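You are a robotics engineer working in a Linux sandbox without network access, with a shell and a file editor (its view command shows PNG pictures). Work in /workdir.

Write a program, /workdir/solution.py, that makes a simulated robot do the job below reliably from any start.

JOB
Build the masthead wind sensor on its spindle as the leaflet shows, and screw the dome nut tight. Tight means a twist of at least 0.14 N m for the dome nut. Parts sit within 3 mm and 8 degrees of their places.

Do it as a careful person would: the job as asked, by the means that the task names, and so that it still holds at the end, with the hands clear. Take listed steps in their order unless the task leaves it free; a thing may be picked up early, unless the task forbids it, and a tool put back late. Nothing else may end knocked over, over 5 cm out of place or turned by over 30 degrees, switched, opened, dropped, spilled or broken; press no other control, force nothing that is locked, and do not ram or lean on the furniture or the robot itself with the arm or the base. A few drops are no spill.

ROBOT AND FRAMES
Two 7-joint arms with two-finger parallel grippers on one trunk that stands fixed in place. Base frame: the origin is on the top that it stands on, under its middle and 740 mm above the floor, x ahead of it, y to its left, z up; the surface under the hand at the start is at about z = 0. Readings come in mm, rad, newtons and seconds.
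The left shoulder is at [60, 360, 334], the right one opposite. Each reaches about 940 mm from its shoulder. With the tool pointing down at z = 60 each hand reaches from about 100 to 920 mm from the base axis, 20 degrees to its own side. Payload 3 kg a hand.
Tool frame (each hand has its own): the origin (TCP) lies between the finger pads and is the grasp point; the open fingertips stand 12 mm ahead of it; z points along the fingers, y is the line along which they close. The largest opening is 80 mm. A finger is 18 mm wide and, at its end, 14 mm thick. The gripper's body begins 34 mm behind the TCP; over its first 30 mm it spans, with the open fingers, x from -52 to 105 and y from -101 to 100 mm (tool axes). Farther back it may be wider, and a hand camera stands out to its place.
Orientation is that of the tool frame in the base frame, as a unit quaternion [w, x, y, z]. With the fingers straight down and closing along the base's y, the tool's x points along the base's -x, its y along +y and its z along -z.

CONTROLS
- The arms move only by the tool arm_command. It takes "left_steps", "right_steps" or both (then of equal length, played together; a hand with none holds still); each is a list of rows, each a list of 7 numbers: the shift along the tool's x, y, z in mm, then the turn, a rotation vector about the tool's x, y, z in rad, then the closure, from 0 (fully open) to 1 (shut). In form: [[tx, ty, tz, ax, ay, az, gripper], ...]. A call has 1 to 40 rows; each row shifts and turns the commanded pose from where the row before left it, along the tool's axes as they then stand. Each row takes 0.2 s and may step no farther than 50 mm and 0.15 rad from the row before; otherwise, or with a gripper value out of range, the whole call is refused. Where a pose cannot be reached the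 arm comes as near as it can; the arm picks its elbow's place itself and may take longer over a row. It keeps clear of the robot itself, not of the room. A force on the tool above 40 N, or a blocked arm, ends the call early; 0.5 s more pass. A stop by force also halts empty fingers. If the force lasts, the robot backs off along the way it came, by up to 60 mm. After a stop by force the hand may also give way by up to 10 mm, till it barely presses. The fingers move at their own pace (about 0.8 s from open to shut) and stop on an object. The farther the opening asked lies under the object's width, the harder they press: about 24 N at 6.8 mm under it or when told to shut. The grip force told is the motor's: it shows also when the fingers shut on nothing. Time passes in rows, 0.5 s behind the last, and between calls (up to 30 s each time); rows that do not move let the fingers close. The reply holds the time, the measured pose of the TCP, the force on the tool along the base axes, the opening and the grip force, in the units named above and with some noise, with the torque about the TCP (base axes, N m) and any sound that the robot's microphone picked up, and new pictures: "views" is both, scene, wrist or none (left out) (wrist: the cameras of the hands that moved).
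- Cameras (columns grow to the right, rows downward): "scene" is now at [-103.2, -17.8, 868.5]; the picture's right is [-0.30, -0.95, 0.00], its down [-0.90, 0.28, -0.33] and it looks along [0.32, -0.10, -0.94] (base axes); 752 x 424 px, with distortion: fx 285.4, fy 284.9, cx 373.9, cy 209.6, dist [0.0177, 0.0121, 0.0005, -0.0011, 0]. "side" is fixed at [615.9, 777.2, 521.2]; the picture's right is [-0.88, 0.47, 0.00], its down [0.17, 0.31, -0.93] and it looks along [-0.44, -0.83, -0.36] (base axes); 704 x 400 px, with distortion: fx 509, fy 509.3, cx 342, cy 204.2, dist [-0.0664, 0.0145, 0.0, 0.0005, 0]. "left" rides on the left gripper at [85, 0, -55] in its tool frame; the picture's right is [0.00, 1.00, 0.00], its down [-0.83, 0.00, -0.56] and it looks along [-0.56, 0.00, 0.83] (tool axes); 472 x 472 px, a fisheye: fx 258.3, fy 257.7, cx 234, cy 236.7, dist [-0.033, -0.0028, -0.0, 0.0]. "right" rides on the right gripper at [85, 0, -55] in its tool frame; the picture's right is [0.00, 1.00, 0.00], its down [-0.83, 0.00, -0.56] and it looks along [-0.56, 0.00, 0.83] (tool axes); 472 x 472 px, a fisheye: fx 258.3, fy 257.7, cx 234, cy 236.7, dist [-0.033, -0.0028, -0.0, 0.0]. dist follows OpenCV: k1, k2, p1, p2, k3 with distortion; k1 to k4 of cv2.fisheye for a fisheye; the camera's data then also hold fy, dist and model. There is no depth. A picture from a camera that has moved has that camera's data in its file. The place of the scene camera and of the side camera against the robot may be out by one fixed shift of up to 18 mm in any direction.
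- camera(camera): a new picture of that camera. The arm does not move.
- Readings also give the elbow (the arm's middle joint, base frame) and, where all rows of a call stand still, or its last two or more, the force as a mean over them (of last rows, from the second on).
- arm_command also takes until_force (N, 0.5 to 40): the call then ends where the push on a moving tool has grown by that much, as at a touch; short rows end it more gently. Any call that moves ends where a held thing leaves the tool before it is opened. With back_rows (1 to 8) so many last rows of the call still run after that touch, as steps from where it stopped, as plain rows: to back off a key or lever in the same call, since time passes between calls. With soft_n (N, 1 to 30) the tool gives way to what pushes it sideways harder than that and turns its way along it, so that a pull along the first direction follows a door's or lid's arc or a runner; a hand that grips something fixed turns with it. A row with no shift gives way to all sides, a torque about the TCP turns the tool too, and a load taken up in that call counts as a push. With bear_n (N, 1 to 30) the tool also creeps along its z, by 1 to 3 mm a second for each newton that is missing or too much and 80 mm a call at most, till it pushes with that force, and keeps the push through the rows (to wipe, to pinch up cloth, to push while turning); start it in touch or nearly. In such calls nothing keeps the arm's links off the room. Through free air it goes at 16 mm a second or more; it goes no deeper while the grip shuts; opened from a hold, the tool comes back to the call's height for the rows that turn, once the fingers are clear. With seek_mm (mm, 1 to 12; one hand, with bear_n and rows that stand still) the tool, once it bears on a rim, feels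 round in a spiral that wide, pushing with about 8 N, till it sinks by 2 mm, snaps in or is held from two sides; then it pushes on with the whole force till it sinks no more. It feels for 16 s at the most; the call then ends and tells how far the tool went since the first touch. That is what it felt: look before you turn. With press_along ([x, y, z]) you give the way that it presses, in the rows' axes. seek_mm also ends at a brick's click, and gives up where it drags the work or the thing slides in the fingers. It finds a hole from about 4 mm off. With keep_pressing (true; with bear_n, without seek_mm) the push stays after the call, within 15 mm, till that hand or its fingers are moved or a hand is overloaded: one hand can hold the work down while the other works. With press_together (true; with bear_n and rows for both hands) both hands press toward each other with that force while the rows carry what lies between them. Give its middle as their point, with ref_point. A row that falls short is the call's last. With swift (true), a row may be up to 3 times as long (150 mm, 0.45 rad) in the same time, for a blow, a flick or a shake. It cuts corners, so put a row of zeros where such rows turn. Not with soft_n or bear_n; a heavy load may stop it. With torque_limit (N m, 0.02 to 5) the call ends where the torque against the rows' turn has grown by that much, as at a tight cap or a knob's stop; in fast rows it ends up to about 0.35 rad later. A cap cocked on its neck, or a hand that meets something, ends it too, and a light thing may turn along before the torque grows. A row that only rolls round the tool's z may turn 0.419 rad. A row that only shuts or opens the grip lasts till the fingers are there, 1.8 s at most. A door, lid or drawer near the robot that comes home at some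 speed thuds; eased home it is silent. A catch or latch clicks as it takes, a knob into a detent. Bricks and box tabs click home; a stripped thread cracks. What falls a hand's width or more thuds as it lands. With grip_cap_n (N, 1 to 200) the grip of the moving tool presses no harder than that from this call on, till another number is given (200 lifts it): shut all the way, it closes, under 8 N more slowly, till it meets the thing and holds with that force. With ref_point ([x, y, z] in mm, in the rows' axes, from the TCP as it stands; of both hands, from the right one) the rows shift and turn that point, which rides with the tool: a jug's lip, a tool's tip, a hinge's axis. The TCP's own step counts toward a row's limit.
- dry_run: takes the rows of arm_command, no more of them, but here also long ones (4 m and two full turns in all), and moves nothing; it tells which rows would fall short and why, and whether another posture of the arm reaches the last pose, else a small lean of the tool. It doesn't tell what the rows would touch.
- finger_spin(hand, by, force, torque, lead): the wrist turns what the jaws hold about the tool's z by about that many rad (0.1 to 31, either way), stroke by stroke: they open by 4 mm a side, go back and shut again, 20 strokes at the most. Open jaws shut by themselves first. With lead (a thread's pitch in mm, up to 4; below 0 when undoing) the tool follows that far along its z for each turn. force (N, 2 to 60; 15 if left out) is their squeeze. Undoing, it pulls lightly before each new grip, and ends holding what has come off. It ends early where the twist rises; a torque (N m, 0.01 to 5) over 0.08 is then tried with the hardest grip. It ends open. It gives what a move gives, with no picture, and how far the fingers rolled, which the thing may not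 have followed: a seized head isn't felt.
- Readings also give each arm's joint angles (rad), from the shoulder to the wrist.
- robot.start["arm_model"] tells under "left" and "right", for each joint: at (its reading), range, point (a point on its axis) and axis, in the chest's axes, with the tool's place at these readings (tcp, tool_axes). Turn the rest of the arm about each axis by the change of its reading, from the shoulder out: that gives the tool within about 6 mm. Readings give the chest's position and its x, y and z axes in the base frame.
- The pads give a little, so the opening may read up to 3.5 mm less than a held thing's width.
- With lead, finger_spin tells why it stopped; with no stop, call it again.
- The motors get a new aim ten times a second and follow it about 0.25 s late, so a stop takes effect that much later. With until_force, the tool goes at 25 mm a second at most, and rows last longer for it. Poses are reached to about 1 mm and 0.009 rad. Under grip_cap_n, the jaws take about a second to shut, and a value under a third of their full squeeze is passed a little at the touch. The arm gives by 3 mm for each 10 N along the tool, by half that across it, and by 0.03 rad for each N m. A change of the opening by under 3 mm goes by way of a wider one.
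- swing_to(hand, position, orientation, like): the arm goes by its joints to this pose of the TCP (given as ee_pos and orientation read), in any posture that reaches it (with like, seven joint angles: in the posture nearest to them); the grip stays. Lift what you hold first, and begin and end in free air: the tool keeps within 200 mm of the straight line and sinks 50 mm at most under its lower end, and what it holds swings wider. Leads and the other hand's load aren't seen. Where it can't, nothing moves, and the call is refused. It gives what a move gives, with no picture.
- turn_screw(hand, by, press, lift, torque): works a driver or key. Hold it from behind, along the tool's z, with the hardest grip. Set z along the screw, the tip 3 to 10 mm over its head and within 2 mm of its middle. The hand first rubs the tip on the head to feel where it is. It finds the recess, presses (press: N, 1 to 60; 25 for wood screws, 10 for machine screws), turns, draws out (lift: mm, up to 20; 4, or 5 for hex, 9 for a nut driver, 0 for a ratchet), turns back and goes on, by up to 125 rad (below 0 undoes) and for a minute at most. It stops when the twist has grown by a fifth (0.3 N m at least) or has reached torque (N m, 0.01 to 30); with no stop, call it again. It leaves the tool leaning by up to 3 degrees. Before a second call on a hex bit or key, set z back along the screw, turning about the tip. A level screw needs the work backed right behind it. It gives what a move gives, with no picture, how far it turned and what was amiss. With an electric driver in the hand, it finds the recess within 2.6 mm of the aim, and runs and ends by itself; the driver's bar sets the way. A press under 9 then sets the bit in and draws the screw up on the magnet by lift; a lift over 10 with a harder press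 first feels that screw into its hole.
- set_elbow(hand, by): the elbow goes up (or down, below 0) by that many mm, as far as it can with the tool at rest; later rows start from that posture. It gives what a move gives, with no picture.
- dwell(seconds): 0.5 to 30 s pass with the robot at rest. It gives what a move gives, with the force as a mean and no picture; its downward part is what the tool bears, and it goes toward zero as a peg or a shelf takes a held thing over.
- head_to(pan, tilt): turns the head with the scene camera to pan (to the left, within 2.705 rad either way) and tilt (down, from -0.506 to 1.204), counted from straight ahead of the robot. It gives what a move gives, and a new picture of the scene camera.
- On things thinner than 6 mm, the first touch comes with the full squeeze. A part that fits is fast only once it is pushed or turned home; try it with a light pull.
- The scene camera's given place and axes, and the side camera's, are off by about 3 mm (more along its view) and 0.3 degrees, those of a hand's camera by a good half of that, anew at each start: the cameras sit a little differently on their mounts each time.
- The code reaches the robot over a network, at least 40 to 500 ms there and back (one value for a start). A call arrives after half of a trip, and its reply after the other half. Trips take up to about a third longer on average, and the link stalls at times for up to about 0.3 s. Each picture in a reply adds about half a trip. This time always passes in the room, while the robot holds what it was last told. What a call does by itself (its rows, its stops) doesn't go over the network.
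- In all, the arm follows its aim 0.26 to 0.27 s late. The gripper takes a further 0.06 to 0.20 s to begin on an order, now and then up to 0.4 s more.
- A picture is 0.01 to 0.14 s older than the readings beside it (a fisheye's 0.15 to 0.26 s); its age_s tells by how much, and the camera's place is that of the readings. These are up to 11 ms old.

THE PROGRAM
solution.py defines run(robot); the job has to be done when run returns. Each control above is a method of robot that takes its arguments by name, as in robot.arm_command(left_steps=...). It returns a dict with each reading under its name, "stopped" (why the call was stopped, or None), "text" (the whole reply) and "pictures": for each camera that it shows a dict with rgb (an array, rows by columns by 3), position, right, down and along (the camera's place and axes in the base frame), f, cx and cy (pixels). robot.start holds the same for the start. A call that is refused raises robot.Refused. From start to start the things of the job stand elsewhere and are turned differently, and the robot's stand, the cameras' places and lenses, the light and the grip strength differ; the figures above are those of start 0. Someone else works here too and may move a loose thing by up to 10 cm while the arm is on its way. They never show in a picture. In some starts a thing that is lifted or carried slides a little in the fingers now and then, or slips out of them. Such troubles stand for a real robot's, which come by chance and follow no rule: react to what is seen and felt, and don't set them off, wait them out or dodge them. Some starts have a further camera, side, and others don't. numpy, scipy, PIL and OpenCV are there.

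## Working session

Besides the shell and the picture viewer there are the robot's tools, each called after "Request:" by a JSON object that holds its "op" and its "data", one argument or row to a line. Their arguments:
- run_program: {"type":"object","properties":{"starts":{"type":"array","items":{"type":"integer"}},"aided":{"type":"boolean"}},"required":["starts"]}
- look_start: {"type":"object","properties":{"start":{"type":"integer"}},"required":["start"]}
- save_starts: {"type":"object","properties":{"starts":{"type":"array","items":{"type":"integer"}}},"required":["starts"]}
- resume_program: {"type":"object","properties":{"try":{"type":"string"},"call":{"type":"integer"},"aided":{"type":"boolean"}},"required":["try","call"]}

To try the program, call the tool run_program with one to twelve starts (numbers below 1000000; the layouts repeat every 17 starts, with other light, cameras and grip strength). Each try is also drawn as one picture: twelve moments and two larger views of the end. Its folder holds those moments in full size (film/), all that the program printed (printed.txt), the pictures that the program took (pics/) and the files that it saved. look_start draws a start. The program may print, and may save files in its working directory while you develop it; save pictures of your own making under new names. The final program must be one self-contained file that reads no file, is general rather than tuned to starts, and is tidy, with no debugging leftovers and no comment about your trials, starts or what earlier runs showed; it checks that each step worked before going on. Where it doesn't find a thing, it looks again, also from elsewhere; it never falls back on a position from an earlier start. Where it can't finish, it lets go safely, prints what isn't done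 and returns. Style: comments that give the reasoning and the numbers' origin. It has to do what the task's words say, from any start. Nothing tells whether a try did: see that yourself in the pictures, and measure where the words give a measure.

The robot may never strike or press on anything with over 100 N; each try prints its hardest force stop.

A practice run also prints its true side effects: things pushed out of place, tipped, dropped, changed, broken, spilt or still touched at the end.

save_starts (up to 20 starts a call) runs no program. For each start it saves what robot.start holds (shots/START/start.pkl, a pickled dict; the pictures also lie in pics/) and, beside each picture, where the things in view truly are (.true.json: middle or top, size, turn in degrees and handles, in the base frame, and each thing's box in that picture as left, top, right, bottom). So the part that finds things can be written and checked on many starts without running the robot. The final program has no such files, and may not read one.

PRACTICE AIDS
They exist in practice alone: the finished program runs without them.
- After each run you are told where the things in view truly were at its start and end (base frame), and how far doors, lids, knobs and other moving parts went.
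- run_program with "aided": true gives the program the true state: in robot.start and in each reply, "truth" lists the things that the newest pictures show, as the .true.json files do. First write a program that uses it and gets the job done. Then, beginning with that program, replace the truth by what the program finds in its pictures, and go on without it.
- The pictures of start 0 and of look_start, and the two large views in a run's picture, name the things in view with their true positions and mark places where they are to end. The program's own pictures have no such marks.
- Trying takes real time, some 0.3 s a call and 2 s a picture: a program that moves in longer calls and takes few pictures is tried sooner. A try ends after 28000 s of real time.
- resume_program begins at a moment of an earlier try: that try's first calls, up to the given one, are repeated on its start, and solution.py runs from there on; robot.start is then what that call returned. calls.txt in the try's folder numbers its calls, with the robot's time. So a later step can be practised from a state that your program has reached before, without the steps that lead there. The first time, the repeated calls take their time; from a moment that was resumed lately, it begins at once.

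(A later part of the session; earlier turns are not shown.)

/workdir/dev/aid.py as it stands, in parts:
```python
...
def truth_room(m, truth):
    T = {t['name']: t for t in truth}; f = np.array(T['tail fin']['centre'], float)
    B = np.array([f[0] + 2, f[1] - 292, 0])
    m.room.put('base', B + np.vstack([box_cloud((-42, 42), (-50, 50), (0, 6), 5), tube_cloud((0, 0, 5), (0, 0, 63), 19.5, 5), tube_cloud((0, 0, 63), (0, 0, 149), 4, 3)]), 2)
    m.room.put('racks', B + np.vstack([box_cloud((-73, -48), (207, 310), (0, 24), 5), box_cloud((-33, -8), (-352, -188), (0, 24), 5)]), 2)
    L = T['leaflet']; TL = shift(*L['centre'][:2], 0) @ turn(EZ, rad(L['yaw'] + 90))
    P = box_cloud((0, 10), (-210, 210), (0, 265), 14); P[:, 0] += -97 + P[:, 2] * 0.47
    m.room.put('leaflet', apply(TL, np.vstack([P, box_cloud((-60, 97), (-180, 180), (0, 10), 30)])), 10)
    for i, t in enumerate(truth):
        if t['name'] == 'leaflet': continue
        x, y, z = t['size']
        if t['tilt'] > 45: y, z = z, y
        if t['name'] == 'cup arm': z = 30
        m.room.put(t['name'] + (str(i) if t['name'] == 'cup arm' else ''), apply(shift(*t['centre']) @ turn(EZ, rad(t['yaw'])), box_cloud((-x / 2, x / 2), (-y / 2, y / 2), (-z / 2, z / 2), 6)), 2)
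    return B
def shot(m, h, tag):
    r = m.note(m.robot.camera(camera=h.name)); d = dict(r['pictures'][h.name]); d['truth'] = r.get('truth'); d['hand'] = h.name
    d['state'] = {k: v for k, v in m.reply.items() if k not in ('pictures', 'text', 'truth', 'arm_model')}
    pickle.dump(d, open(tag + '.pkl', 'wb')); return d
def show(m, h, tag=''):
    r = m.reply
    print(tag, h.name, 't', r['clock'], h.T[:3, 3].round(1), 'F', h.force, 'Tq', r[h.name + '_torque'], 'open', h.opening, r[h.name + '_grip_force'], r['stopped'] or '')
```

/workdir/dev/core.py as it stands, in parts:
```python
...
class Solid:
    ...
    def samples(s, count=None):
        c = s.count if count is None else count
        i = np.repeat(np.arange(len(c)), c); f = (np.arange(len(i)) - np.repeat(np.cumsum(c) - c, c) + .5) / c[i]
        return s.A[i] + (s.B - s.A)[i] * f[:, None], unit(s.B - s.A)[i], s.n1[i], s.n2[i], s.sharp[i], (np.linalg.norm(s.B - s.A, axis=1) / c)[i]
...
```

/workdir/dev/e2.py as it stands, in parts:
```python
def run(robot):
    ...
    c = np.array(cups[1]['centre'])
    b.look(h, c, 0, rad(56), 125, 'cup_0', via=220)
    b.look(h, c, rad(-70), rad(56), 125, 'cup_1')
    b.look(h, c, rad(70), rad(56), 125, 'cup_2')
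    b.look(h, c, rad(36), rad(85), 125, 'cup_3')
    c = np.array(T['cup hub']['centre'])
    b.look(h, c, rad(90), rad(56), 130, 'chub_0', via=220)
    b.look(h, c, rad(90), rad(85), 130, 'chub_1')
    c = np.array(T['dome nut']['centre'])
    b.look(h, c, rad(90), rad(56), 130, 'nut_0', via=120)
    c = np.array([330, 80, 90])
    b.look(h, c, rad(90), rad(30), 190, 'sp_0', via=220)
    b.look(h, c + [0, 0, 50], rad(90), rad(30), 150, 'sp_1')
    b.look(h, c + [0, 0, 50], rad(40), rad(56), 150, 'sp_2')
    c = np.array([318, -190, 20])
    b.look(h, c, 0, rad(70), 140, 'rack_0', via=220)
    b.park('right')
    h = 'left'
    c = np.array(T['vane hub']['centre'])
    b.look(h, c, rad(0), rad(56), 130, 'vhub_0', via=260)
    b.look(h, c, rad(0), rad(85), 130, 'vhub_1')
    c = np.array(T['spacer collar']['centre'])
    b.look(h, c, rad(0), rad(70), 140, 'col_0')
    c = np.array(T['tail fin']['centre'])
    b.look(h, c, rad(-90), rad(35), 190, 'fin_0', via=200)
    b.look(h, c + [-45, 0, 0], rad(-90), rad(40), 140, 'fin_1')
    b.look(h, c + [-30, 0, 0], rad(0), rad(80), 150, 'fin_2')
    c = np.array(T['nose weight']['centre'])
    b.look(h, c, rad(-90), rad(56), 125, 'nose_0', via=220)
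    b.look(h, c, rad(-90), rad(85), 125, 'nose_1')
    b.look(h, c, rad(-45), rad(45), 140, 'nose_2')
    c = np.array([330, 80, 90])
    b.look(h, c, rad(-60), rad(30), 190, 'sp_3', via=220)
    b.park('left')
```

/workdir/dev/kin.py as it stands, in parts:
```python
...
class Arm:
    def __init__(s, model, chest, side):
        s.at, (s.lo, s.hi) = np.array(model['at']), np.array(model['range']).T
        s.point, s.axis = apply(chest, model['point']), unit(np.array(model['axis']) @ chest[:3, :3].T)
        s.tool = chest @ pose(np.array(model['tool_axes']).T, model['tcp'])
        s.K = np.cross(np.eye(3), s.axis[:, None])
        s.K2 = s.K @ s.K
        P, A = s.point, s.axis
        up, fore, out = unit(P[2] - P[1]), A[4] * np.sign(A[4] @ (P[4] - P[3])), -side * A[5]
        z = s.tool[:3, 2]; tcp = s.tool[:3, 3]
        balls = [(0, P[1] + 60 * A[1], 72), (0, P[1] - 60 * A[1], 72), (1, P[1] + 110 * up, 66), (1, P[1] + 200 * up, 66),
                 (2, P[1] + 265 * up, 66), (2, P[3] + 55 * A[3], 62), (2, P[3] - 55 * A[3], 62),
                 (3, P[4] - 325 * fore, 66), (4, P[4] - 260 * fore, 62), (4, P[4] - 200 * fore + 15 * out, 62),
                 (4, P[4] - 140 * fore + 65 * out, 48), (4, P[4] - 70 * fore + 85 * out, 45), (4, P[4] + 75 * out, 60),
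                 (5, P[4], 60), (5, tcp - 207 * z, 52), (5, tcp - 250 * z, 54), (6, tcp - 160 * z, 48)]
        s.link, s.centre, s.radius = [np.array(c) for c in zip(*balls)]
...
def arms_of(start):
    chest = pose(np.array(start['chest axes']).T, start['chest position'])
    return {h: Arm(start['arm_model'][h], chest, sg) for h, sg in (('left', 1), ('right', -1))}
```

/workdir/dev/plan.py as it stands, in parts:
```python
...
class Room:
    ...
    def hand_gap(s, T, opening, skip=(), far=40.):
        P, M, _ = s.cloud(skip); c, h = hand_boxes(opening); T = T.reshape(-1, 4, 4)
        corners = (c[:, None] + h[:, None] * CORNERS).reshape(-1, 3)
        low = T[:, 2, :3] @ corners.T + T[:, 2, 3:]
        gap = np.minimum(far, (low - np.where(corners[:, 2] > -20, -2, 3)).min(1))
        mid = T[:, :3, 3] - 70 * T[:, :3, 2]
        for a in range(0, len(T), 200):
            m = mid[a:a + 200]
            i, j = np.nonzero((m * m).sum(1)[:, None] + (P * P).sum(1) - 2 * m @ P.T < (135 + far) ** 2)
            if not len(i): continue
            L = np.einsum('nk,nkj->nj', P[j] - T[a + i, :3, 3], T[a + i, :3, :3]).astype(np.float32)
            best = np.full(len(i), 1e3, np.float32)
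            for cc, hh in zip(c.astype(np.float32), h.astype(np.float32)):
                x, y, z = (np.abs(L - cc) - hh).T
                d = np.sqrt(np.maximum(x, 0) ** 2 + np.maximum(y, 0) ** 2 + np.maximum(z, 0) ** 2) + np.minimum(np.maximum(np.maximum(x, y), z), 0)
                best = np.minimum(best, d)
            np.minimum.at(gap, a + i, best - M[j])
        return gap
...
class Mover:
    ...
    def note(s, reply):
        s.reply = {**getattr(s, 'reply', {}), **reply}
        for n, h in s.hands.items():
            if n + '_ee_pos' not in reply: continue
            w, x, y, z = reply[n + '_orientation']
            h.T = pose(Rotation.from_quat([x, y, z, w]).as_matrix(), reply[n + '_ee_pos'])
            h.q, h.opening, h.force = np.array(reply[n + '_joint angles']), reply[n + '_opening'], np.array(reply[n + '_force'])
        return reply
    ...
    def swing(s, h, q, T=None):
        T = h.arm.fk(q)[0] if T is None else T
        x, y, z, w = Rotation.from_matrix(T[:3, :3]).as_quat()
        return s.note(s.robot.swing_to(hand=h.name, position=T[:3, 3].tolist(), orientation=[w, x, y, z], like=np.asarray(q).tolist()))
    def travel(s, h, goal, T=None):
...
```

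```bash
cd /workdir; head -5 runs/006_start3/calls.txt | cut -c1-200; mkdir -p src; 
cat > src/a_geom.py <<'EOF'
import heapq

import cv2
import numpy as np
from scipy.spatial import cKDTree
from scipy.spatial.transform import Rotation

# ---------------------------------------------------------------------------------------------
# Poses: 4 x 4 matrices, in mm and rad
# ---------------------------------------------------------------------------------------------
rad, deg, norm = np.radians, np.degrees, np.linalg.norm
EX, EY, EZ = np.eye(3)


def unit(v):
    v = np.asarray(v, float)
    return v / (norm(v, axis=-1, keepdims=True) + 1e-12)


def rot(v):
    return cv2.Rodrigues(np.asarray(v, float))[0]


def rotvec(R):
    return Rotation.from_matrix(R).as_rotvec()


def pose(R, p=(0, 0, 0)):
    T = np.eye(4)
    T[:3, :3], T[:3, 3] = R, p
    return T


def shift(x, y, z):
    return pose(np.eye(3), (x, y, z))


def turn(axis, degrees):
    return pose(rot(np.asarray(axis, float) * rad(degrees)))


def twist(v):
    return pose(rot(v[3:]), v[:3])


def inv(T):
    return pose(T[:3, :3].T, -T[:3, :3].T @ T[:3, 3])


def apply(T, points):
    return np.asarray(points, float) @ T[:3, :3].T + T[:3, 3]


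def heading(v):
    return deg(np.arctan2(v[1], v[0]))


def wrap(a, period=360.):
    return (a + period / 2) % period - period / 2


def angle(a, b):
    return deg(np.arccos(np.clip(unit(a) @ unit(b), -1, 1)))


def swivel(a, b):
    """The smallest turn that takes direction a to direction b."""
    return turn(unit(np.cross(a, b) + 1e-9 * EX), angle(a, b))


def about(point, T):
    return shift(*point) @ T @ shift(*-np.asarray(point, float))


def box_cloud(x, y, z, step):
    grid = [np.linspace(a, b, max(2, int(np.ceil((b - a) / step)) + 1)) for a, b in (x, y, z)]
    P = np.stack(np.meshgrid(*grid, indexing='ij'), -1)
    inner = np.zeros(P.shape[:3], bool)
    inner[1:-1, 1:-1, 1:-1] = True
    return P[~inner]


def tube_cloud(a, b, radius, step):
    a, b = np.asarray(a, float), np.asarray(b, float)
    R = swivel(EZ, b - a)[:3, :3]

    def ring(r):
        t = np.linspace(0, 2 * np.pi, max(4, int(np.ceil(2 * np.pi * r / step))), endpoint=False)
        return r * np.c_[np.cos(t), np.sin(t), 0 * t] @ R.T
    wall = [ring(radius) + c for c in np.linspace(a, b, int(np.ceil(norm(b - a) / step)) + 1)]
    return np.vstack(wall + [ring(r) + c for r in np.arange(radius - step, 0, -step) for c in (a, b)])


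EOF
cat > src/b_shapes.py <<'EOF'
# ---------------------------------------------------------------------------------------------
# Shapes: each thing is a few convex solids. Their edges are fitted to the pictures, and points
# on their skins are what the hands keep clear of.
# ---------------------------------------------------------------------------------------------
class Solid:
    """A convex solid lofted through rings of points. One ring alone is an outline on a face."""

    def __init__(self, rings, colour=None, crease=25):
        rings = np.asarray(rings, float)
        count, after = rings.shape[1], np.roll(rings, -1, 1)
        self.colour, self.corners, self.flat = colour, rings.reshape(-1, 3), len(rings) == 1
        mid = self.corners.mean(0)
        cap = unit(np.cross(rings[0] - rings[0].mean(0), after[0] - rings[0].mean(0)).sum(0))
        if self.flat:
            a, b = rings[0], after[0]
            n1 = n2 = np.tile(cap, (count, 1))
            outward = unit(np.cross(b - a, cap))
        else:
            side = unit(np.cross(after[1:] - rings[:-1], rings[1:] - after[:-1]))
            side *= np.sign(((rings[:-1] - mid) * side).sum(-1))[..., None]
            cap = cap * np.sign((rings[0, 0] - mid) @ cap)
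            faces = np.concatenate([np.tile(cap, (1, count, 1)), side, np.tile(-cap, (1, count, 1))])
            a, b, n1, n2 = [np.concatenate(pair).reshape(-1, 3) for pair in (
                (rings, rings[:-1]), (after, rings[1:]), (faces[:-1], side), (faces[1:], np.roll(side, 1, 1)))]
            outward = unit(n1 + n2)
            self.normals = np.vstack([side.reshape(-1, 3), cap, -cap])
            self.offsets = (self.normals * np.vstack([rings[:-1].reshape(-1, 3), rings[0, 0], rings[-1, 0]])).sum(1)
            self.mid, self.reach = mid, norm(self.corners - mid, axis=1).max()
        # A sample every 1.5 mm is one every 3 px in a close picture.
        length = norm(b - a, axis=1)
        n = np.maximum(1, np.round(length / 1.5)).astype(int)
        i = np.repeat(np.arange(len(n)), n)
        along = (np.arange(len(i)) - np.repeat(np.cumsum(n) - n, n) + 0.5) / n[i]
        sharp = self.flat | ((n1 * n2).sum(1) < np.cos(rad(crease)))
        self.samples = (a[i] + (b - a)[i] * along[:, None], ((b - a) / n[:, None])[i], n1[i], n2[i], outward[i],
                        sharp[i], np.full(len(i), self.flat and colour == 'hole'))

    def hides(self, eye, points):
        hidden = np.zeros(len(points), bool)
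        if self.flat:
            return hidden
        near = np.flatnonzero(norm(np.cross(unit(points - eye), self.mid - eye), axis=1) < self.reach)
        a = points[near] @ self.normals.T - self.offsets + 0.05
        b = self.normals @ eye - self.offsets + 0.05
        t = a / (a - b + 1e-12)
        enter = np.where((a > 0) & (b <= 0), t, 0).max(1, initial=0)
        leave = np.where((a <= 0) & (b > 0), t, 1).min(1, initial=1)
        hidden[near] = (enter < leave) & ~((a > 0) & (b > 0)).any(1)
        return hidden


def block(x, y, z, colour):
    return Solid([[(x[0], y[0], h), (x[1], y[0], h), (x[1], y[1], h), (x[0], y[1], h)] for h in z], colour)


def lathe(profile, colour, T=np.eye(4), sides=36, crease=25):
    a = np.arange(sides) * 2 * np.pi / sides
    return Solid(apply(T, [np.c_[r * np.cos(a), r * np.sin(a), np.full(sides, h)] for r, h in profile]), colour, crease)


class Shape:
    def __init__(self, *solids):
        self.solids = solids
        self.points, self.step, self.n1, self.n2, self.outward, self.sharp, self.hole = [
            np.concatenate(c) for c in zip(*(s.samples for s in solids))]
        self.owner = np.concatenate([np.full(len(s.samples[0]), i) for i, s in enumerate(solids)])
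        self.corners = np.vstack([s.corners for s in solids])
        self.mid = (self.corners.min(0) + self.corners.max(0)) / 2
        skin = np.vstack([self.corners, self.points])
        self.cloud = skin[np.unique(np.round(skin / 3), axis=0, return_index=True)[1]]

    def edges_seen(self, eye):
        """The samples on the contour, and on creases whose two faces both show."""
        to_eye = unit(eye - self.points)
        f1, f2 = (self.n1 * to_eye).sum(1), (self.n2 * to_eye).sum(1)
        i = np.flatnonzero(((f1 > 0) != (f2 > 0)) | (self.sharp & (f1 > 0.15) & (f2 > 0.15)))
        for k, solid in enumerate(self.solids):
            i = i[(self.owner[i] == k) | ~solid.hides(eye, self.points[i])]
        return i


# The kit's sizes, measured in close pictures. A round part has its origin in the middle of its
# underside. A pegged part has it at the root of its peg, with x along its bar and z up, so that
# it is seated when its origin lies in the mouth of a socket.
HUB_RADIUS, HUB_DECK, HUB_HEIGHT, COLLAR_HEIGHT = 21.5, 19.7, 28.8, 16.
SOCKET_RADIUS = 13.7          # from the spindle to the middle of a socket
PEG_LENGTH = 14.
HOUSING_TOP, SPINDLE_TOP = 62., 148.
CUP_MIDDLE = np.array([42.6, 4.1, 4.0])
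CUP_RADIUS = 19.1


def hub_shape(sockets, colour):
    mouth = [(SOCKET_RADIUS + x, y, HUB_DECK) for x, y in ((-5.8, -4.9), (5.8, -4.9), (5.8, 4.9), (-5.8, 4.9))]
    return Shape(lathe([(HUB_RADIUS, 0), (HUB_RADIUS, HUB_DECK)], colour),
                 lathe([(7.7, HUB_DECK), (7.7, HUB_HEIGHT)], colour, sides=24),
                 lathe([(4.2, HUB_HEIGHT)], 'hole', sides=16), lathe([(4.6, 0)], 'hole', turn(EX, 180), sides=16),
                 *[Solid([apply(turn(EZ, 360 * k / sockets), mouth)], 'hole') for k in range(sockets)])


def cup_shape():
    T = shift(*CUP_MIDDLE) @ turn(EX, -90)      # the cup opens toward the part's y
    a = rad([84, 70, 56, 42, 28, 14, 0])
    return Shape(block((-4.4, 24.5), (-3.6, 3.6), (0, 7.7), 'black'), block((-4.4, 4.4), (-3.6, 3.6), (-13.2, 0), 'black'),
                 lathe(np.c_[CUP_RADIUS * np.cos(a), -17.7 * np.sin(a)], 'black', T, sides=30), lathe([(17.3, 0)], 'hole', T))


def nose_shape():
    bullet = [(7.2, 25.9), (7.3, 28.4), (7.2, 40.2), (4.5, 46.9), (1.7, 52.3)]
    return Shape(block((-4.4, 25.9), (-4, 4), (0, 7.2), 'grey'), block((-4.4, 4.4), (-4, 4), (-14.4, 0), 'grey'),
                 lathe(bullet, 'yellow', shift(0, 0, 3.5) @ turn(EY, 90), sides=20, crease=50))


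def fin_shape():
    blade = [(70.5, -2.7), (112.2, -18.6), (120.9, -18.6), (120.9, 37), (108.5, 37), (70.5, 9)]
    return Shape(block((-4.4, 76.3), (-4, 4), (0, 7), 'orange'), block((-4.4, 4.4), (-4, 4), (-14.4, 0), 'orange'),
                 Solid([[(x, y, z) for x, z in blade] for y in (-1.2, 1.2)], 'orange'))


SHAPES = {
    'vane hub': hub_shape(2, 'grey'), 'cup hub': hub_shape(3, 'black'),
    'nose weight': nose_shape(), 'tail fin': fin_shape(), 'cup arm': cup_shape(),
    'spacer collar': Shape(lathe([(18.9, 0), (18.9, COLLAR_HEIGHT)], 'blue'), lathe([(4.2, COLLAR_HEIGHT)], 'hole', sides=16),
                           lathe([(4.2, 0)], 'hole', turn(EX, 180), sides=16)),
    'dome nut': Shape(lathe([(18.2, 0), (18.2, 12.5), (15.1, 17.9)], 'white'), lathe([(4.2, 0)], 'hole', turn(EX, 180), sides=16)),
}
BASE = Shape(Solid([[(x, y, 4.7) for x, y in ((-42, -50), (42, -50), (42, 50), (-42, 50))]]),
             lathe([(18.2, 36.5), (19.2, 37.5), (19.2, HOUSING_TOP - 1.8), (17.7, HOUSING_TOP - 0.3)], 'white', crease=60),
             lathe([(3.95, HOUSING_TOP), (3.95, SPINDLE_TOP - 1.5), (3.1, SPINDLE_TOP - 0.2)], 'grey', sides=20, crease=80))


EOF
cat > src/c_sight.py <<'EOF'
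# ---------------------------------------------------------------------------------------------
# The gripper's own shape (tool frame), measured with the other hand's camera
# ---------------------------------------------------------------------------------------------
DOWN = np.diag([-1., 1., -1., 1.])
CAMERA = pose(np.array([[0, 1, 0], [-0.8268, 0, -0.5624], [-0.5624, 0, 0.8268]]).T, (85, 0, -55))
CORNERS = np.array([[x, y, z] for x in (-1, 1) for y in (-1, 1) for z in (-1, 1)])


def hand_boxes(opening):
    """Middles and half sizes of the boxes that make up a gripper."""
    w = opening / 2
    boxes = [((-19, 19), (-103, 103), (-107, -34)),                                # body
             ((-44, 44), (-44, 44), (-160, -92)), ((-20, 20), (-103, 103), (-150, -107)),   # flange, handle
             ((-53, -19), (-16, 16), (-83, -42)),                                  # the box on its back
             ((19, 50), (-5, 5), (-97, -79)), ((50, 80), (-5, 5), (-86, -68)),     # the camera's strut
             ((73, 110), (-14, 14), (-88, -49))]                                   # the camera
    for s in (1, -1):                                                              # a finger, from its pad up
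        boxes += [((-9, 9), (s * w, s * (w + 14)), (-9, 12)), ((-10, 10), (s * (w + 8), s * (w + 21)), (-16, -4)),
                  ((-10.5, 10.5), (s * (w + 12), s * (w + 27)), (-34, -14))]
    boxes = np.array(boxes, float)
    return boxes.mean(2), np.abs(boxes[..., 1] - boxes[..., 0]) / 2


def hand_hides(T, opening, eye, points, grow=0.):
    mid, half = hand_boxes(opening)
    a, b = apply(inv(T), eye), apply(inv(T), points)
    keep = (np.abs(a - mid) > half + 6).any(1)          # a camera isn't hidden by its own housing
    d = (b - a)[:, None] + 1e-9
    t1, t2 = (mid[keep] - half[keep] - grow - a) / d, (mid[keep] + half[keep] + grow - a) / d
    enter, leave = np.minimum(t1, t2).max(2), np.maximum(t1, t2).min(2)
    return ((enter < leave) & (leave > 0) & (enter < 1)).any(1)


def eye_pose(point, azimuth, elevation, distance, roll=0.):
    """The tool pose from which the hand's camera looks at the point along that way (degrees)."""
    a, e = rad(azimuth), rad(elevation)
    look, right = np.array([np.cos(a) * np.cos(e), np.sin(a) * np.cos(e), -np.sin(e)]), np.array([-np.sin(a), np.cos(a), 0])
    return pose(np.stack([right, np.cross(look, right), look], 1), point - distance * look) @ turn(EZ, roll) @ inv(CAMERA)


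# ---------------------------------------------------------------------------------------------
# Fitting shapes to the edges in the hand cameras' pictures
# ---------------------------------------------------------------------------------------------
class View:
    def __init__(self, picture, grippers, correct=lambda T: T):
        self.rgb, self.grippers = np.ascontiguousarray(picture['rgb']), grippers
        u, _, vt = np.linalg.svd(np.stack([picture['right'], picture['down'], picture['along']], 1))
        self.told = pose(u @ vt, picture['position'])
        self.T = correct(self.told)
        self.focal, self.centre = np.array([picture['f'], picture['fy']]), np.array([picture['cx'], picture['cy']])
        self.dist = np.asarray(picture['dist'], float)
        # Grey parts are as bright as the bench, so colour differences count as edges too.
        r, g, b = np.moveaxis(self.rgb.astype(np.float32) / 255, 2, 0)
        self.tones = np.dstack([(r + g + b) / 3, 1.5 * (g - (r + b) / 2), r - b])

    def lens(self, P):
        r = np.hypot(P[..., 0], P[..., 1]) + 1e-9
        theta = np.arctan2(r, P[..., 2])
        gain = theta * np.polyval([*self.dist[3::-1], 1], theta ** 2) / r
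        return P[..., :2] * gain[..., None] * self.focal + self.centre

    def project(self, points):
        return self.lens(apply(inv(self.T), points))

    def shows(self, points, blockers=()):
        """Which points are inside the fisheye's circle and not behind a gripper or a known thing."""
        uv, eye = self.project(points), self.T[:3, 3]
        ok = (norm(uv - self.centre, axis=1) < 0.56 * len(self.rgb)) & (uv > 5).all(1) & (uv < len(self.rgb) - 6).all(1)
        for T, opening in self.grippers:
            ok[ok] = ~hand_hides(T, opening, eye, points[ok], 0.7)
        for shape, T in blockers:
            for solid in shape.solids:
                ok[ok] = ~solid.hides(apply(inv(T), eye), apply(inv(T), points[ok]))
        return ok


def read(image, uv):
    uv = uv.astype(np.float32)
    return cv2.remap(image, uv[..., 0], uv[..., 1], cv2.INTER_CUBIC, borderMode=cv2.BORDER_REPLICATE)


class Edges:
    """For each edge sample of a shape, the edges of a picture within `reach` px across it."""

    def __init__(self, view, shape, T, reach, blockers):
        i = shape.edges_seen(apply(inv(T), view.T[:3, 3]))
        i = i[view.shows(apply(T, shape.points[i]), blockers)]
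        self.count = len(i)
        if not self.count:
            return
        C = inv(view.T) @ T
        self.P = apply(C, shape.points[i])
        uv = view.lens(self.P)
        slope = np.stack([view.lens(self.P + 0.01 * e) - uv for e in np.eye(3)], 2) / 0.01
        step, outward = [np.einsum('nij,nj->ni', slope, v[i] @ C[:3, :3].T) for v in (shape.step, shape.outward)]
        along = unit(step)
        across = along[:, ::-1] * [-1, 1]
        across *= np.where((outward * across).sum(1) < 0, -1, 1)[:, None]
        self.pull = np.einsum('ni,nij->nj', across, slope)      # px across the edge for each mm
        self.span, self.owner = np.minimum(norm(step, axis=1), 4), shape.owner[i]
        offsets = np.arange(-reach - 1.5, reach + 1.6, 0.5)
        line = uv[:, None] + offsets[:, None] * across[:, None]
        profile = sum(read(view.tones, line + a * along[:, None]) for a in (-1.2, 0, 1.2)) / 3
        rise = profile[:, 3:] - profile[:, :-3]
        size = norm(rise, axis=2)
        a, b, c = size[:, :-2], size[:, 1:-1], size[:, 2:]
        self.at = offsets[1:-4] + 0.75 + 0.25 * np.clip((a - c) / np.minimum(a - 2 * b + c, -1e-9), -1, 1)
        # A step counts against the brightness around it, so that black parts and shade aren't lost.
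        contrast = b / (0.12 + (profile[:, 4:-1, 0] + profile[:, 1:-4, 0]) / 2)
        peak = (b >= a) & (b > c) & (~shape.hole[i, None] | (rise[:, 1:-1, 0] > 0))
        self.sure = peak * contrast ** 2 / (contrast ** 2 + 0.07 ** 2)
        self.worth = self.sure * (0.35 + 0.65 * np.minimum(contrast / 0.35, 1))

    def choose(self, moved, spread):
        """Each sample's distance to its likeliest edge, and that edge's weight."""
        miss = self.at - moved[:, None]
        like = self.worth / (1 + (miss / spread) ** 2) ** 2
        best = np.arange(self.count), like.argmax(1)
        return miss[best], like[best] * self.span / 2

    def support(self, moved):
        return (self.sure * np.exp(-0.5 * ((self.at - moved[:, None]) / 0.9) ** 2)).max(1)


COARSE = ((10, 4.), (7, 2.5), (4, 1.5), (2, 0.8))       # (search reach, tolerance) in px, round by round
FINE = ((4, 1.5), (2, 0.8), (2, 0.6))


def fit(shape, T, views, sigma, rounds=COARSE, blockers=(), camera=None):
    """Refine the pose T, which is believed to within sigma (3 mm figures, 3 degree figures, base
    axes). Returns the pose and the share of the shape's edges that the pictures bear out. With
    `camera` (a 6-vector, changed in place) the camera's seat on its hand is fitted as well."""
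    # The seat is off by about 2 mm (more along the view) and 0.2 degrees.
    weight = 1 / np.r_[sigma[:3], rad(sigma[3:]), [2, 2, 3, *rad([0.2] * 3)] if camera is not None else [1e-6] * 6] ** 2
    first, mid, score = T, apply(T, shape.mid), 0.
    for reach, spread in rounds:
        centre, found = apply(T, shape.mid), []
        for view in views:
            if camera is not None:
                view.T = view.told @ twist(camera)
            e = Edges(view, shape, T, reach, blockers)
            if e.count:
                pull = e.pull @ view.T[:3, :3].T
                found.append((e, np.c_[pull, np.cross(apply(view.T, e.P) - centre, pull), -e.pull, -np.cross(e.P, e.pull)]))
        if sum(e.count for e, _ in found) < 15:
            return T, 0.
        drift = np.r_[centre - mid, rotvec(T[:3, :3] @ first[:3, :3].T), np.zeros(6) if camera is None else camera]
        x = np.zeros(12)
        for _ in range(6):
            H, g = np.diag(weight), -weight * (drift + x)
            for e, J in found:
                miss, w = e.choose(J @ x, spread)
                H, g = H + J.T @ (J * w[:, None]), g + J.T @ (w * miss)
            x = x + np.linalg.solve(H, g)
        T = shift(*x[:3]) @ about(centre, pose(rot(x[3:6]))) @ T
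        if camera is not None:
            camera += x[6:]
        score = sum(e.support(J @ x) @ e.span for e, J in found) / sum(e.span.sum() for e, _ in found)
    return T, score


def best_fit(shape, guesses, views, sigma, blockers=(), rounds=COARSE):
    T, _ = max((fit(shape, G, views, sigma, rounds, blockers) for G in guesses), key=lambda r: r[1])
    return fit(shape, T, views, sigma, FINE, blockers)


EOF
cat > src/d_arm.py <<'EOF'
# ---------------------------------------------------------------------------------------------
# The arms: kinematics, what they must keep clear of, and ways from pose to pose
# ---------------------------------------------------------------------------------------------
# Balls round a gripper (tool frame x, y, z, radius), for its distance from the other arm.
HAND_BALLS = np.array([(0, y, -72, 46) for y in (-75, -25, 25, 75)] + [(0, y, -12, 30) for y in (-45, 0, 45)]
                      + [(90, 0, -68, 26), (45, 0, -85, 20), (-36, 0, -62, 30), (0, 70, -125, 30), (0, -70, -125, 30)], float)
# Elbow-up postures to start the search from; the left arm is the right one's mirror image.
SEEDS = np.array([[*upper, roll, 1.2, spin] for roll, spin in ((0, -0.8), (1.3, -2.3), (-1.3, 0.8)) for upper in (
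    (0.5, 0.2, 0.2, 2.3), (1.3, 0.6, -0.8, 2.3), (-0.3, 0.6, 1.0, 2.3), (-0.6, -0.8, 1.5, 2.5), (1.8, -0.8, -1.5, 2.5))])


class Arm:
    def __init__(self, name, model, chest):
        self.name, self.side = name, 1 if name == 'left' else -1
        self.at, (self.lo, self.hi) = np.array(model['at']), np.array(model['range']).T
        self.point, self.axis = apply(chest, model['point']), unit(np.array(model['axis']) @ chest[:3, :3].T)
        self.tool = chest @ pose(np.array(model['tool_axes']).T, model['tcp'])
        self.skew = np.cross(np.eye(3), self.axis[:, None])
        # Balls round the links (joint, middle, radius). The forearm's last stretch is cranked inward.
        P, A, tcp, z = self.point, self.axis, self.tool[:3, 3], self.tool[:3, 2]
        up, fore, crank = unit(P[2] - P[1]), A[4] * np.sign(A[4] @ (P[4] - P[3])), -self.side * A[5]
        balls = [(0, P[1] + 60 * A[1], 72), (0, P[1] - 60 * A[1], 72), (1, P[1] + 110 * up, 66), (1, P[1] + 200 * up, 66),
                 (2, P[1] + 265 * up, 66), (2, P[3] + 55 * A[3], 62), (2, P[3] - 55 * A[3], 62), (3, P[4] - 325 * fore, 66),
                 (4, P[4] - 260 * fore, 62), (4, P[4] - 200 * fore + 15 * crank, 62), (4, P[4] - 140 * fore + 65 * crank, 48),
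                 (4, P[4] - 70 * fore + 85 * crank, 45), (4, P[4] + 75 * crank, 60), (5, P[4], 60),
                 (5, tcp - 207 * z, 52), (5, tcp - 250 * z, 54), (6, tcp - 160 * z, 48)]
        self.link_balls = len(balls)
        balls += [(6, apply(self.tool, b[:3]), b[3]) for b in HAND_BALLS]
        self.ball_joint, self.ball_middle, self.radius = [np.array(c) for c in zip(*balls)]
        self.closure = 0.
        self.bias, self.seat = np.zeros(3), np.zeros(6)     # errors of the readings and of the camera's seat
        self.load = None                                    # points of what it holds, in the tool frame

    def frames(self, q):
        d = (np.atleast_2d(q) - self.at)[..., None, None]
        R = np.eye(3) + np.sin(d) * self.skew + (1 - np.cos(d)) * (self.skew @ self.skew)
        F = np.zeros(R.shape[:2] + (4, 4))
        F[..., :3, :3], F[..., :3, 3], F[..., 3, 3] = R, self.point - (R @ self.point[..., None])[..., 0], 1
        for j in range(1, 7):
            F[:, j] = F[:, j - 1] @ F[:, j]
        return F

    def fk(self, q):
        return self.frames(q)[:, 6] @ self.tool

    def balls(self, q):
        F = self.frames(q)[:, self.ball_joint]
        return (F[..., :3, :3] @ self.ball_middle[..., None])[..., 0] + F[..., :3, 3]

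    def slack(self, q):
        return np.minimum(q - self.lo, self.hi - q).min(-1)

    def ik(self, T, q, rounds, shun_limits=0.):
        """Damped least squares, many poses at once. Without shun_limits it moves the joints least,
        as the robot does in rows. 300 mm weigh as much as 1 rad."""
        q, T = np.array(np.atleast_2d(q), float), T.reshape(-1, 4, 4)
        for it in range(rounds + 1):
            F = self.frames(q)
            now = F[:, 6] @ self.tool
            e = np.c_[(T[:, :3, 3] - now[:, :3, 3]) / 300, rotvec(T[:, :3, :3] @ now[:, :3, :3].transpose(0, 2, 1))]
            miss = norm(e, axis=1)
            if it == rounds or (miss.max() < 1e-4 and not shun_limits):
                return q, miss
            axis = (F[..., :3, :3] @ self.axis[..., None])[..., 0]
            point = (F[..., :3, :3] @ self.point[..., None])[..., 0] + F[..., :3, 3]
            J = np.concatenate([np.cross(axis, now[:, None, :3, 3] - point) / 300, axis], 2)
            e *= np.minimum(1, 0.5 / (miss + 1e-9))[:, None]
            push = shun_limits * (it < rounds - 4) * (np.exp((self.lo - q) / 0.25) - np.exp((q - self.hi) / 0.25))
            free = np.ones_like(q)
            for _ in range(2):          # a second time without the joints that press on their stops
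                Jf = J * free[..., None]
                Jt = Jf.transpose(0, 2, 1)
                dq = free * push + (Jf @ np.linalg.solve(Jt @ Jf + 1e-3 * np.eye(6), e[..., None] - Jt @ push[..., None]))[..., 0]
                free = free * ~(((q >= self.hi) & (dq > 0)) | ((q <= self.lo) & (dq < 0)))
                if free.all():
                    break
            q = np.clip(q + dq * np.minimum(1, 0.5 / (np.abs(dq).max(1) + 1e-9))[:, None], self.lo, self.hi)

    def follow(self, q, poses):
        """The postures that straight rows through these poses lead to; None if they can't be followed."""
        out, T = [q], self.fk(q)[0]
        for goal in poses:
            w, d = rotvec(T[:3, :3].T @ goal[:3, :3]), goal[:3, 3] - T[:3, 3]
            n = int(max(norm(d) / 12, norm(w) / 0.07)) + 1
            for a in np.arange(1, n + 1) / n:
                (q,), miss = self.ik(pose(T[:3, :3] @ rot(w * a), T[:3, 3] + a * d), out[-1], 4)
                if miss[0] > 3e-3 or self.slack(q) < 0.04 or np.abs(q - out[-1]).max() > 0.35:
                    return None
                out.append(q)
            T = goal
        return np.array(out)


class Room:
    """Named clouds of points, each with the margin that is to be kept from it."""

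    def __init__(self):
        self.things, self.merged = {}, {}
        # The robot's own fixed parts: the camera stand between the arms, its head, the arms' feet.
        self.put('stand', np.vstack([tube_cloud((0, 0, 0), (0, 0, 50), 54, 10), tube_cloud((0, 0, 50), (0, 0, 95), 40, 12),
                                     box_cloud((-118, 72), (-29, 29), (92, 120), 10), tube_cloud((-10, 0, 118), (-140, 0, 800), 20, 20)]), 8)
        self.put('head', tube_cloud((-90, 0, 780), (-90, 0, 1000), 130, 40), 20)
        for name, y in (('left foot', 360), ('right foot', -360)):
            self.put(name, np.vstack([tube_cloud((60, y, 0), (60, y, 140), 76, 14), tube_cloud((60, y, 140), (60, y, 230), 58, 16),
                                      box_cloud((-95, 60), (y - 96, y + 96), (0, 60), 20)]), 6)

    def put(self, name, points, margin):
        self.things[name], self.merged = (np.asarray(points, float), margin), {}

    def forget(self, name):
        self.things.pop(name, None)
        self.merged = {}

    def cloud(self, skip=()):
        if skip not in self.merged:
            use = [thing for name, thing in self.things.items() if name not in skip]
            points = np.vstack([p for p, _ in use])
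            self.merged[skip] = points, np.concatenate([np.full(len(p), float(m)) for p, m in use]), cKDTree(points)
        return self.merged[skip]

    def hand_gap(self, T, opening, skip=(), far=20.):
        """How far a gripper at each of these poses is from breaking a margin (mm, at most `far`)."""
        (points, margins, _), (mid, half), T = self.cloud(skip), hand_boxes(opening), T.reshape(-1, 4, 4)
        corners = (mid[:, None] + half[:, None] * CORNERS).reshape(-1, 3)
        height = T[:, 2, :3] @ corners.T + T[:, 2, 3:]
        # The fingertips are meant to come close to the bench; the rest keeps 3 mm off.
        gap = np.where(corners[:, 2] > -10, 8 * height - 4, height - 3).min(1, initial=far)
        centre = T[:, :3, 3] - 70 * T[:, :3, 2]
        for first in range(0, len(T), 100):
            c = centre[first:first + 100]
            i, j = np.nonzero((c * c).sum(1)[:, None] + (points * points).sum(1) - 2 * c @ points.T < (135 + far) ** 2)
            i += first
            local = np.einsum('nk,nkj->nj', points[j] - T[i, :3, 3], T[i, :3, :3]).astype(np.float32)
            least = np.full(len(i), 1e3, np.float32)
            for m, h in zip(mid.astype(np.float32), half.astype(np.float32)):
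                x, y, z = (np.abs(local - m) - h).T
                outside = np.sqrt(np.maximum(x, 0) ** 2 + np.maximum(y, 0) ** 2 + np.maximum(z, 0) ** 2)
                least = np.minimum(least, outside + np.minimum(np.maximum(np.maximum(x, y), z), 0))
            np.minimum.at(gap, i, least - margins[j])
        return gap

    def ball_gap(self, middles, radius, skip=()):
        _, margins, tree = self.cloud(skip)
        d, j = tree.query(middles.reshape(-1, 3), distance_upper_bound=130)
        d = (d - np.append(margins, 0)[j]).reshape(middles.shape[:-1])
        return (np.minimum(d, middles[..., 2]) - radius).min(-1)


class Setback(Exception):
    """A step didn't go as planned; the caller looks again and tries anew."""


class Mover:
    def __init__(self, robot):
        self.robot, self.room, self.random = robot, Room(), np.random.default_rng(0)
        chest = pose(np.array(robot.start['chest axes']).T, robot.start['chest position'])
        self.arms = self.left, self.right = [Arm(n, robot.start['arm_model'][n], chest) for n in ('left', 'right')]
        self.left.other, self.right.other = self.right, self.left
        self.note(robot.start, *self.arms)

    def note(self, reply, *unsure):
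        """Take in a reply's readings. Rows go on from the commanded pose (`aim`), not from the
        measured one (`T`); where the robot chose its own end, the measured pose stands in for it."""
        for arm in self.arms:
            if arm.name + '_ee_pos' in reply:
                w, x, y, z = reply[arm.name + '_orientation']
                arm.T = pose(Rotation.from_quat([x, y, z, w]).as_matrix(), reply[arm.name + '_ee_pos'] + arm.bias)
                arm.q, arm.opening = np.array(reply[arm.name + '_joint angles']), reply[arm.name + '_opening']
                arm.force = np.array(reply[arm.name + '_force'])
                if arm in unsure:
                    arm.aim = arm.T
        return reply

    def picture(self, arm):
        picture = self.robot.camera(camera=arm.name)['pictures'][arm.name]
        return View(picture, [(a.T, a.opening) for a in self.arms], lambda T: shift(*arm.bias) @ T @ twist(arm.seat))

    # -- clearance ----------------------------------------------------------------------------
    def arm_gap(self, arm, q, other=True):
        """The least distance of the links from the room, the arm's own shoulder and the other arm."""
        C, r, n = arm.balls(q), arm.radius, arm.link_balls
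        gaps = [self.room.ball_gap(C[:, 2:8], r[2:8] + 6, (arm.name + ' foot',)), self.room.ball_gap(C[:, 8:n], r[8:n] + 3),
                (norm(C[:, 12:, None] - C[:, None, :4], axis=-1) - r[12:, None] - r[:4]).min((1, 2)) - 5,
                # Nothing is known of the room beyond the bench, so the arm stays over it.
                (np.minimum(np.minimum(C[..., 0] + 330, 800 - C[..., 0]), 860 - np.abs(C[..., 1])) - r).min(1)]
        if other:
            gaps.append((norm(C[:, :, None] - arm.other.balls(arm.other.q)[:, None], axis=-1) - r[:, None] - r).min((1, 2)) - 15)
        return np.min(gaps, 0)

    def gap(self, arm, q):
        T = arm.fk(q)
        gap = np.minimum(self.arm_gap(arm, q), self.room.hand_gap(T, arm.opening, far=12.))
        if arm.load is not None:
            load = arm.load @ T[:, :3, :3].transpose(0, 2, 1) + T[:, None, :3, 3]
            near_other = norm(load[:, :, None] - arm.other.balls(arm.other.q)[:, None], axis=-1) - arm.radius
            gap = np.min([gap, self.room.ball_gap(load, 3.), near_other.min((1, 2))], 0)
        return gap

    def postures(self, arm, T, other=True):
        """For each pose the best posture and its cost (infinite where there is none): near the
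        present one, off the joints' stops, well clear of things, and with the elbow high."""
        T, seeds = T.reshape(-1, 4, 4), np.vstack([arm.q, SEEDS])
        q, miss = arm.ik(np.repeat(T, len(seeds), 0), np.tile(seeds, (len(T), 1)), 28, 0.4)
        slack, cost = arm.slack(q), np.full(len(q), np.inf)
        ok = np.flatnonzero((miss < 2e-3) & (slack > 0.12) & (q[:, 3] > 0.75))      # not stretched straight
        if len(ok):
            gap, elbow = self.arm_gap(arm, q[ok], other), arm.balls(q[ok])[:, 5:7, 2].mean(1)
            cost[ok] = np.where(gap > 3, 0.25 * np.abs(q[ok] - arm.q).max(1) + 4 * np.maximum(0, 0.4 - slack[ok])
                                + np.maximum(0, 30 - gap) / 30 + np.maximum(0, 560 - elbow) / 250, np.inf)
        best = cost.reshape(len(T), -1).argmin(1) + len(seeds) * np.arange(len(T))
        return q[best], cost[best]

    # -- ways through free air ----------------------------------------------------------------
    def clear_along(self, arm, q, ends):
        """A way keeps 10 mm beyond all margins, save near an end that is tighter than that itself."""
        for part in (q[2::5], q):       # a quick look first
            if len(part):
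                p = arm.fk(part)[:, :3, 3]
                need = np.min([np.minimum(10, gap - 1 + 0.1 * norm(p - end, axis=1)) for end, gap in ends], 0)
                if (self.gap(arm, part) < need).any():
                    return False
        return True

    def route(self, arm, goal):
        """The shortest chain of straight joint moves to the goal, checked lazily. Ways over the two
        ends are tried first, then ever more random postures near those already known."""
        ends = [(arm.fk(q)[0, :3, 3], self.gap(arm, q)[0]) for q in (arm.q, goal)]
        nodes, known = [arm.q, goal], {}
        for attempt in range(5):
            if attempt == 1:
                for q in (arm.q, goal):
                    T = arm.fk(q)[0]
                    away = np.array([G for d in (60, 140, 240, 340) for G in (shift(0, 0, d) @ T, T @ shift(0, 0, -d))])
                    found, miss = arm.ik(away, np.tile(q, (len(away), 1)), 15)
                    nodes += list(found[miss < 1e-2])
            elif attempt > 1:
                a, b = np.array(nodes)[self.random.integers(len(nodes), size=(2, 60 * attempt))]
                q = a + (b - a) * self.random.random((len(a), 1)) + self.random.normal(0, 0.12 * attempt, a.shape)
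                q = np.clip(q, arm.lo + 0.15, arm.hi - 0.15)
                nodes += list(q[(self.gap(arm, q) > 10) & (arm.fk(q)[:, 2, 2] < 0.3)][:12 * attempt])
            Q = np.array(nodes)
            P = arm.fk(Q)[:, :3, 3]
            cost = norm(Q[:, None] - Q, axis=2) + norm(P[:, None] - P, axis=2) / 150 + 0.3
            for _ in range(40 * attempt + 1):
                heap, done = [(0., [0])], set()
                while heap and heap[0][1][-1] != 1:
                    c, path = heapq.heappop(heap)
                    if path[-1] not in done:
                        done.add(path[-1])
                        for j in set(range(len(Q))) - done:
                            if known.get(frozenset((path[-1], j)), True):
                                heapq.heappush(heap, (c + cost[path[-1], j], path + [j]))
                if not heap:
                    break
                path = heap[0][1]
                for i, j in zip(path, path[1:]):
                    if frozenset((i, j)) not in known:
                        steps = np.linspace(Q[i], Q[j], int(np.abs(Q[j] - Q[i]).max() / 0.035) + 2)
                        known[frozenset((i, j))] = self.clear_along(arm, steps, ends)
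                    if not known[frozenset((i, j))]:
                        break
                else:
                    return Q[path]
        return None

    def swing(self, arm, q, T):
        x, y, z, w = Rotation.from_matrix(T[:3, :3]).as_quat()
        try:
            reply = self.robot.swing_to(hand=arm.name, position=(T[:3, 3] - arm.bias).tolist(), orientation=[w, x, y, z], like=q.tolist())
        except self.robot.Refused as why:
            raise Setback(f'a swing was refused: {why}')
        arm.aim = T
        self.note(reply, *(self.arms if reply['stopped'] else ()))
        if reply['stopped']:
            raise Setback(reply['stopped'])

    def travel(self, arm, q, T):
        """Go to pose T in posture q; False if no way is found. Swings are kept short (1.2 rad), so
        that the robot's own way is the one that was checked."""
        path = self.route(arm, q)
        if path is None:
            return False
        stops = [s for a, b in zip(path, path[1:]) for s in np.linspace(a, b, int(np.abs(b - a).max() / 1.2) + 2)[1:]]
        for s in stops[:-1]:
            self.swing(arm, s, arm.fk(s)[0])
        self.swing(arm, q, T)
        return True

    def go_to_best(self, arm, poses, costs, then=lambda k, q: True):
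        """Travel to the best of these poses that can be reached, and return its index (or None)."""
        order = np.argsort(costs, kind='stable')
        for first in range(0, min(len(order), 96), 12):
            batch = order[first:first + 12]
            q, cost = self.postures(arm, poses[batch])
            for i in np.argsort(cost + costs[batch])[:4]:
                if np.isfinite(cost[i]) and then(batch[i], q[i]) and self.travel(arm, q[i], poses[batch[i]]):
                    return batch[i]
        return None

    def park(self, arm):
        """Out over its own end of the bench, above the leaflet's height."""
        poses = np.array([shift(330, arm.side * y, 400) @ turn(EZ, arm.side * a) @ DOWN for y in (600, 540) for a in (35, -25, 95)])
        if arm.side * arm.T[1, 3] < 530 or arm.T[2, 3] < 380:
            if self.go_to_best(arm, poses, np.arange(len(poses)) * 0.1) is None:
                raise Setback(f'no way to park the {arm.name} arm')

    # -- rows ---------------------------------------------------------------------------------
    def command(self, arm, rows, **options):
        for first in range(0, len(rows), 40):
            reply = self.robot.arm_command(**{arm.name + '_steps': rows[first:first + 40]}, views='none', **options)
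            self.note(reply, *([arm] if reply['stopped'] or 'bear_n' in options or 'soft_n' in options else []))
            if reply['stopped']:
                break
        return reply

    def move(self, arm, *poses, step=30., **options):
        rows, T = [], arm.aim
        for goal in poses:
            w, d = rotvec(T[:3, :3].T @ goal[:3, :3]), goal[:3, 3] - T[:3, 3]
            n = int(max(norm(d) / step, norm(w) / 0.14)) + 1
            rows += [[*((T[:3, :3] @ rot(w * i / n)).T @ d / n).tolist(), *(w / n).tolist(), arm.closure] for i in range(n)]
            T = goal
        arm.aim = T
        return self.command(arm, rows, **options)

    def grip(self, arm, opening):
        arm.closure = float(np.clip(1 - opening / 80, 0, 1))
        self.command(arm, [[0.] * 6 + [arm.closure]])


EOF
```

```text
1 2.7 s swing_to
2 5.4 s swing_to
3 7.8 s swing_to
4 8.6 s arm_command
5 9.6 s arm_command
```

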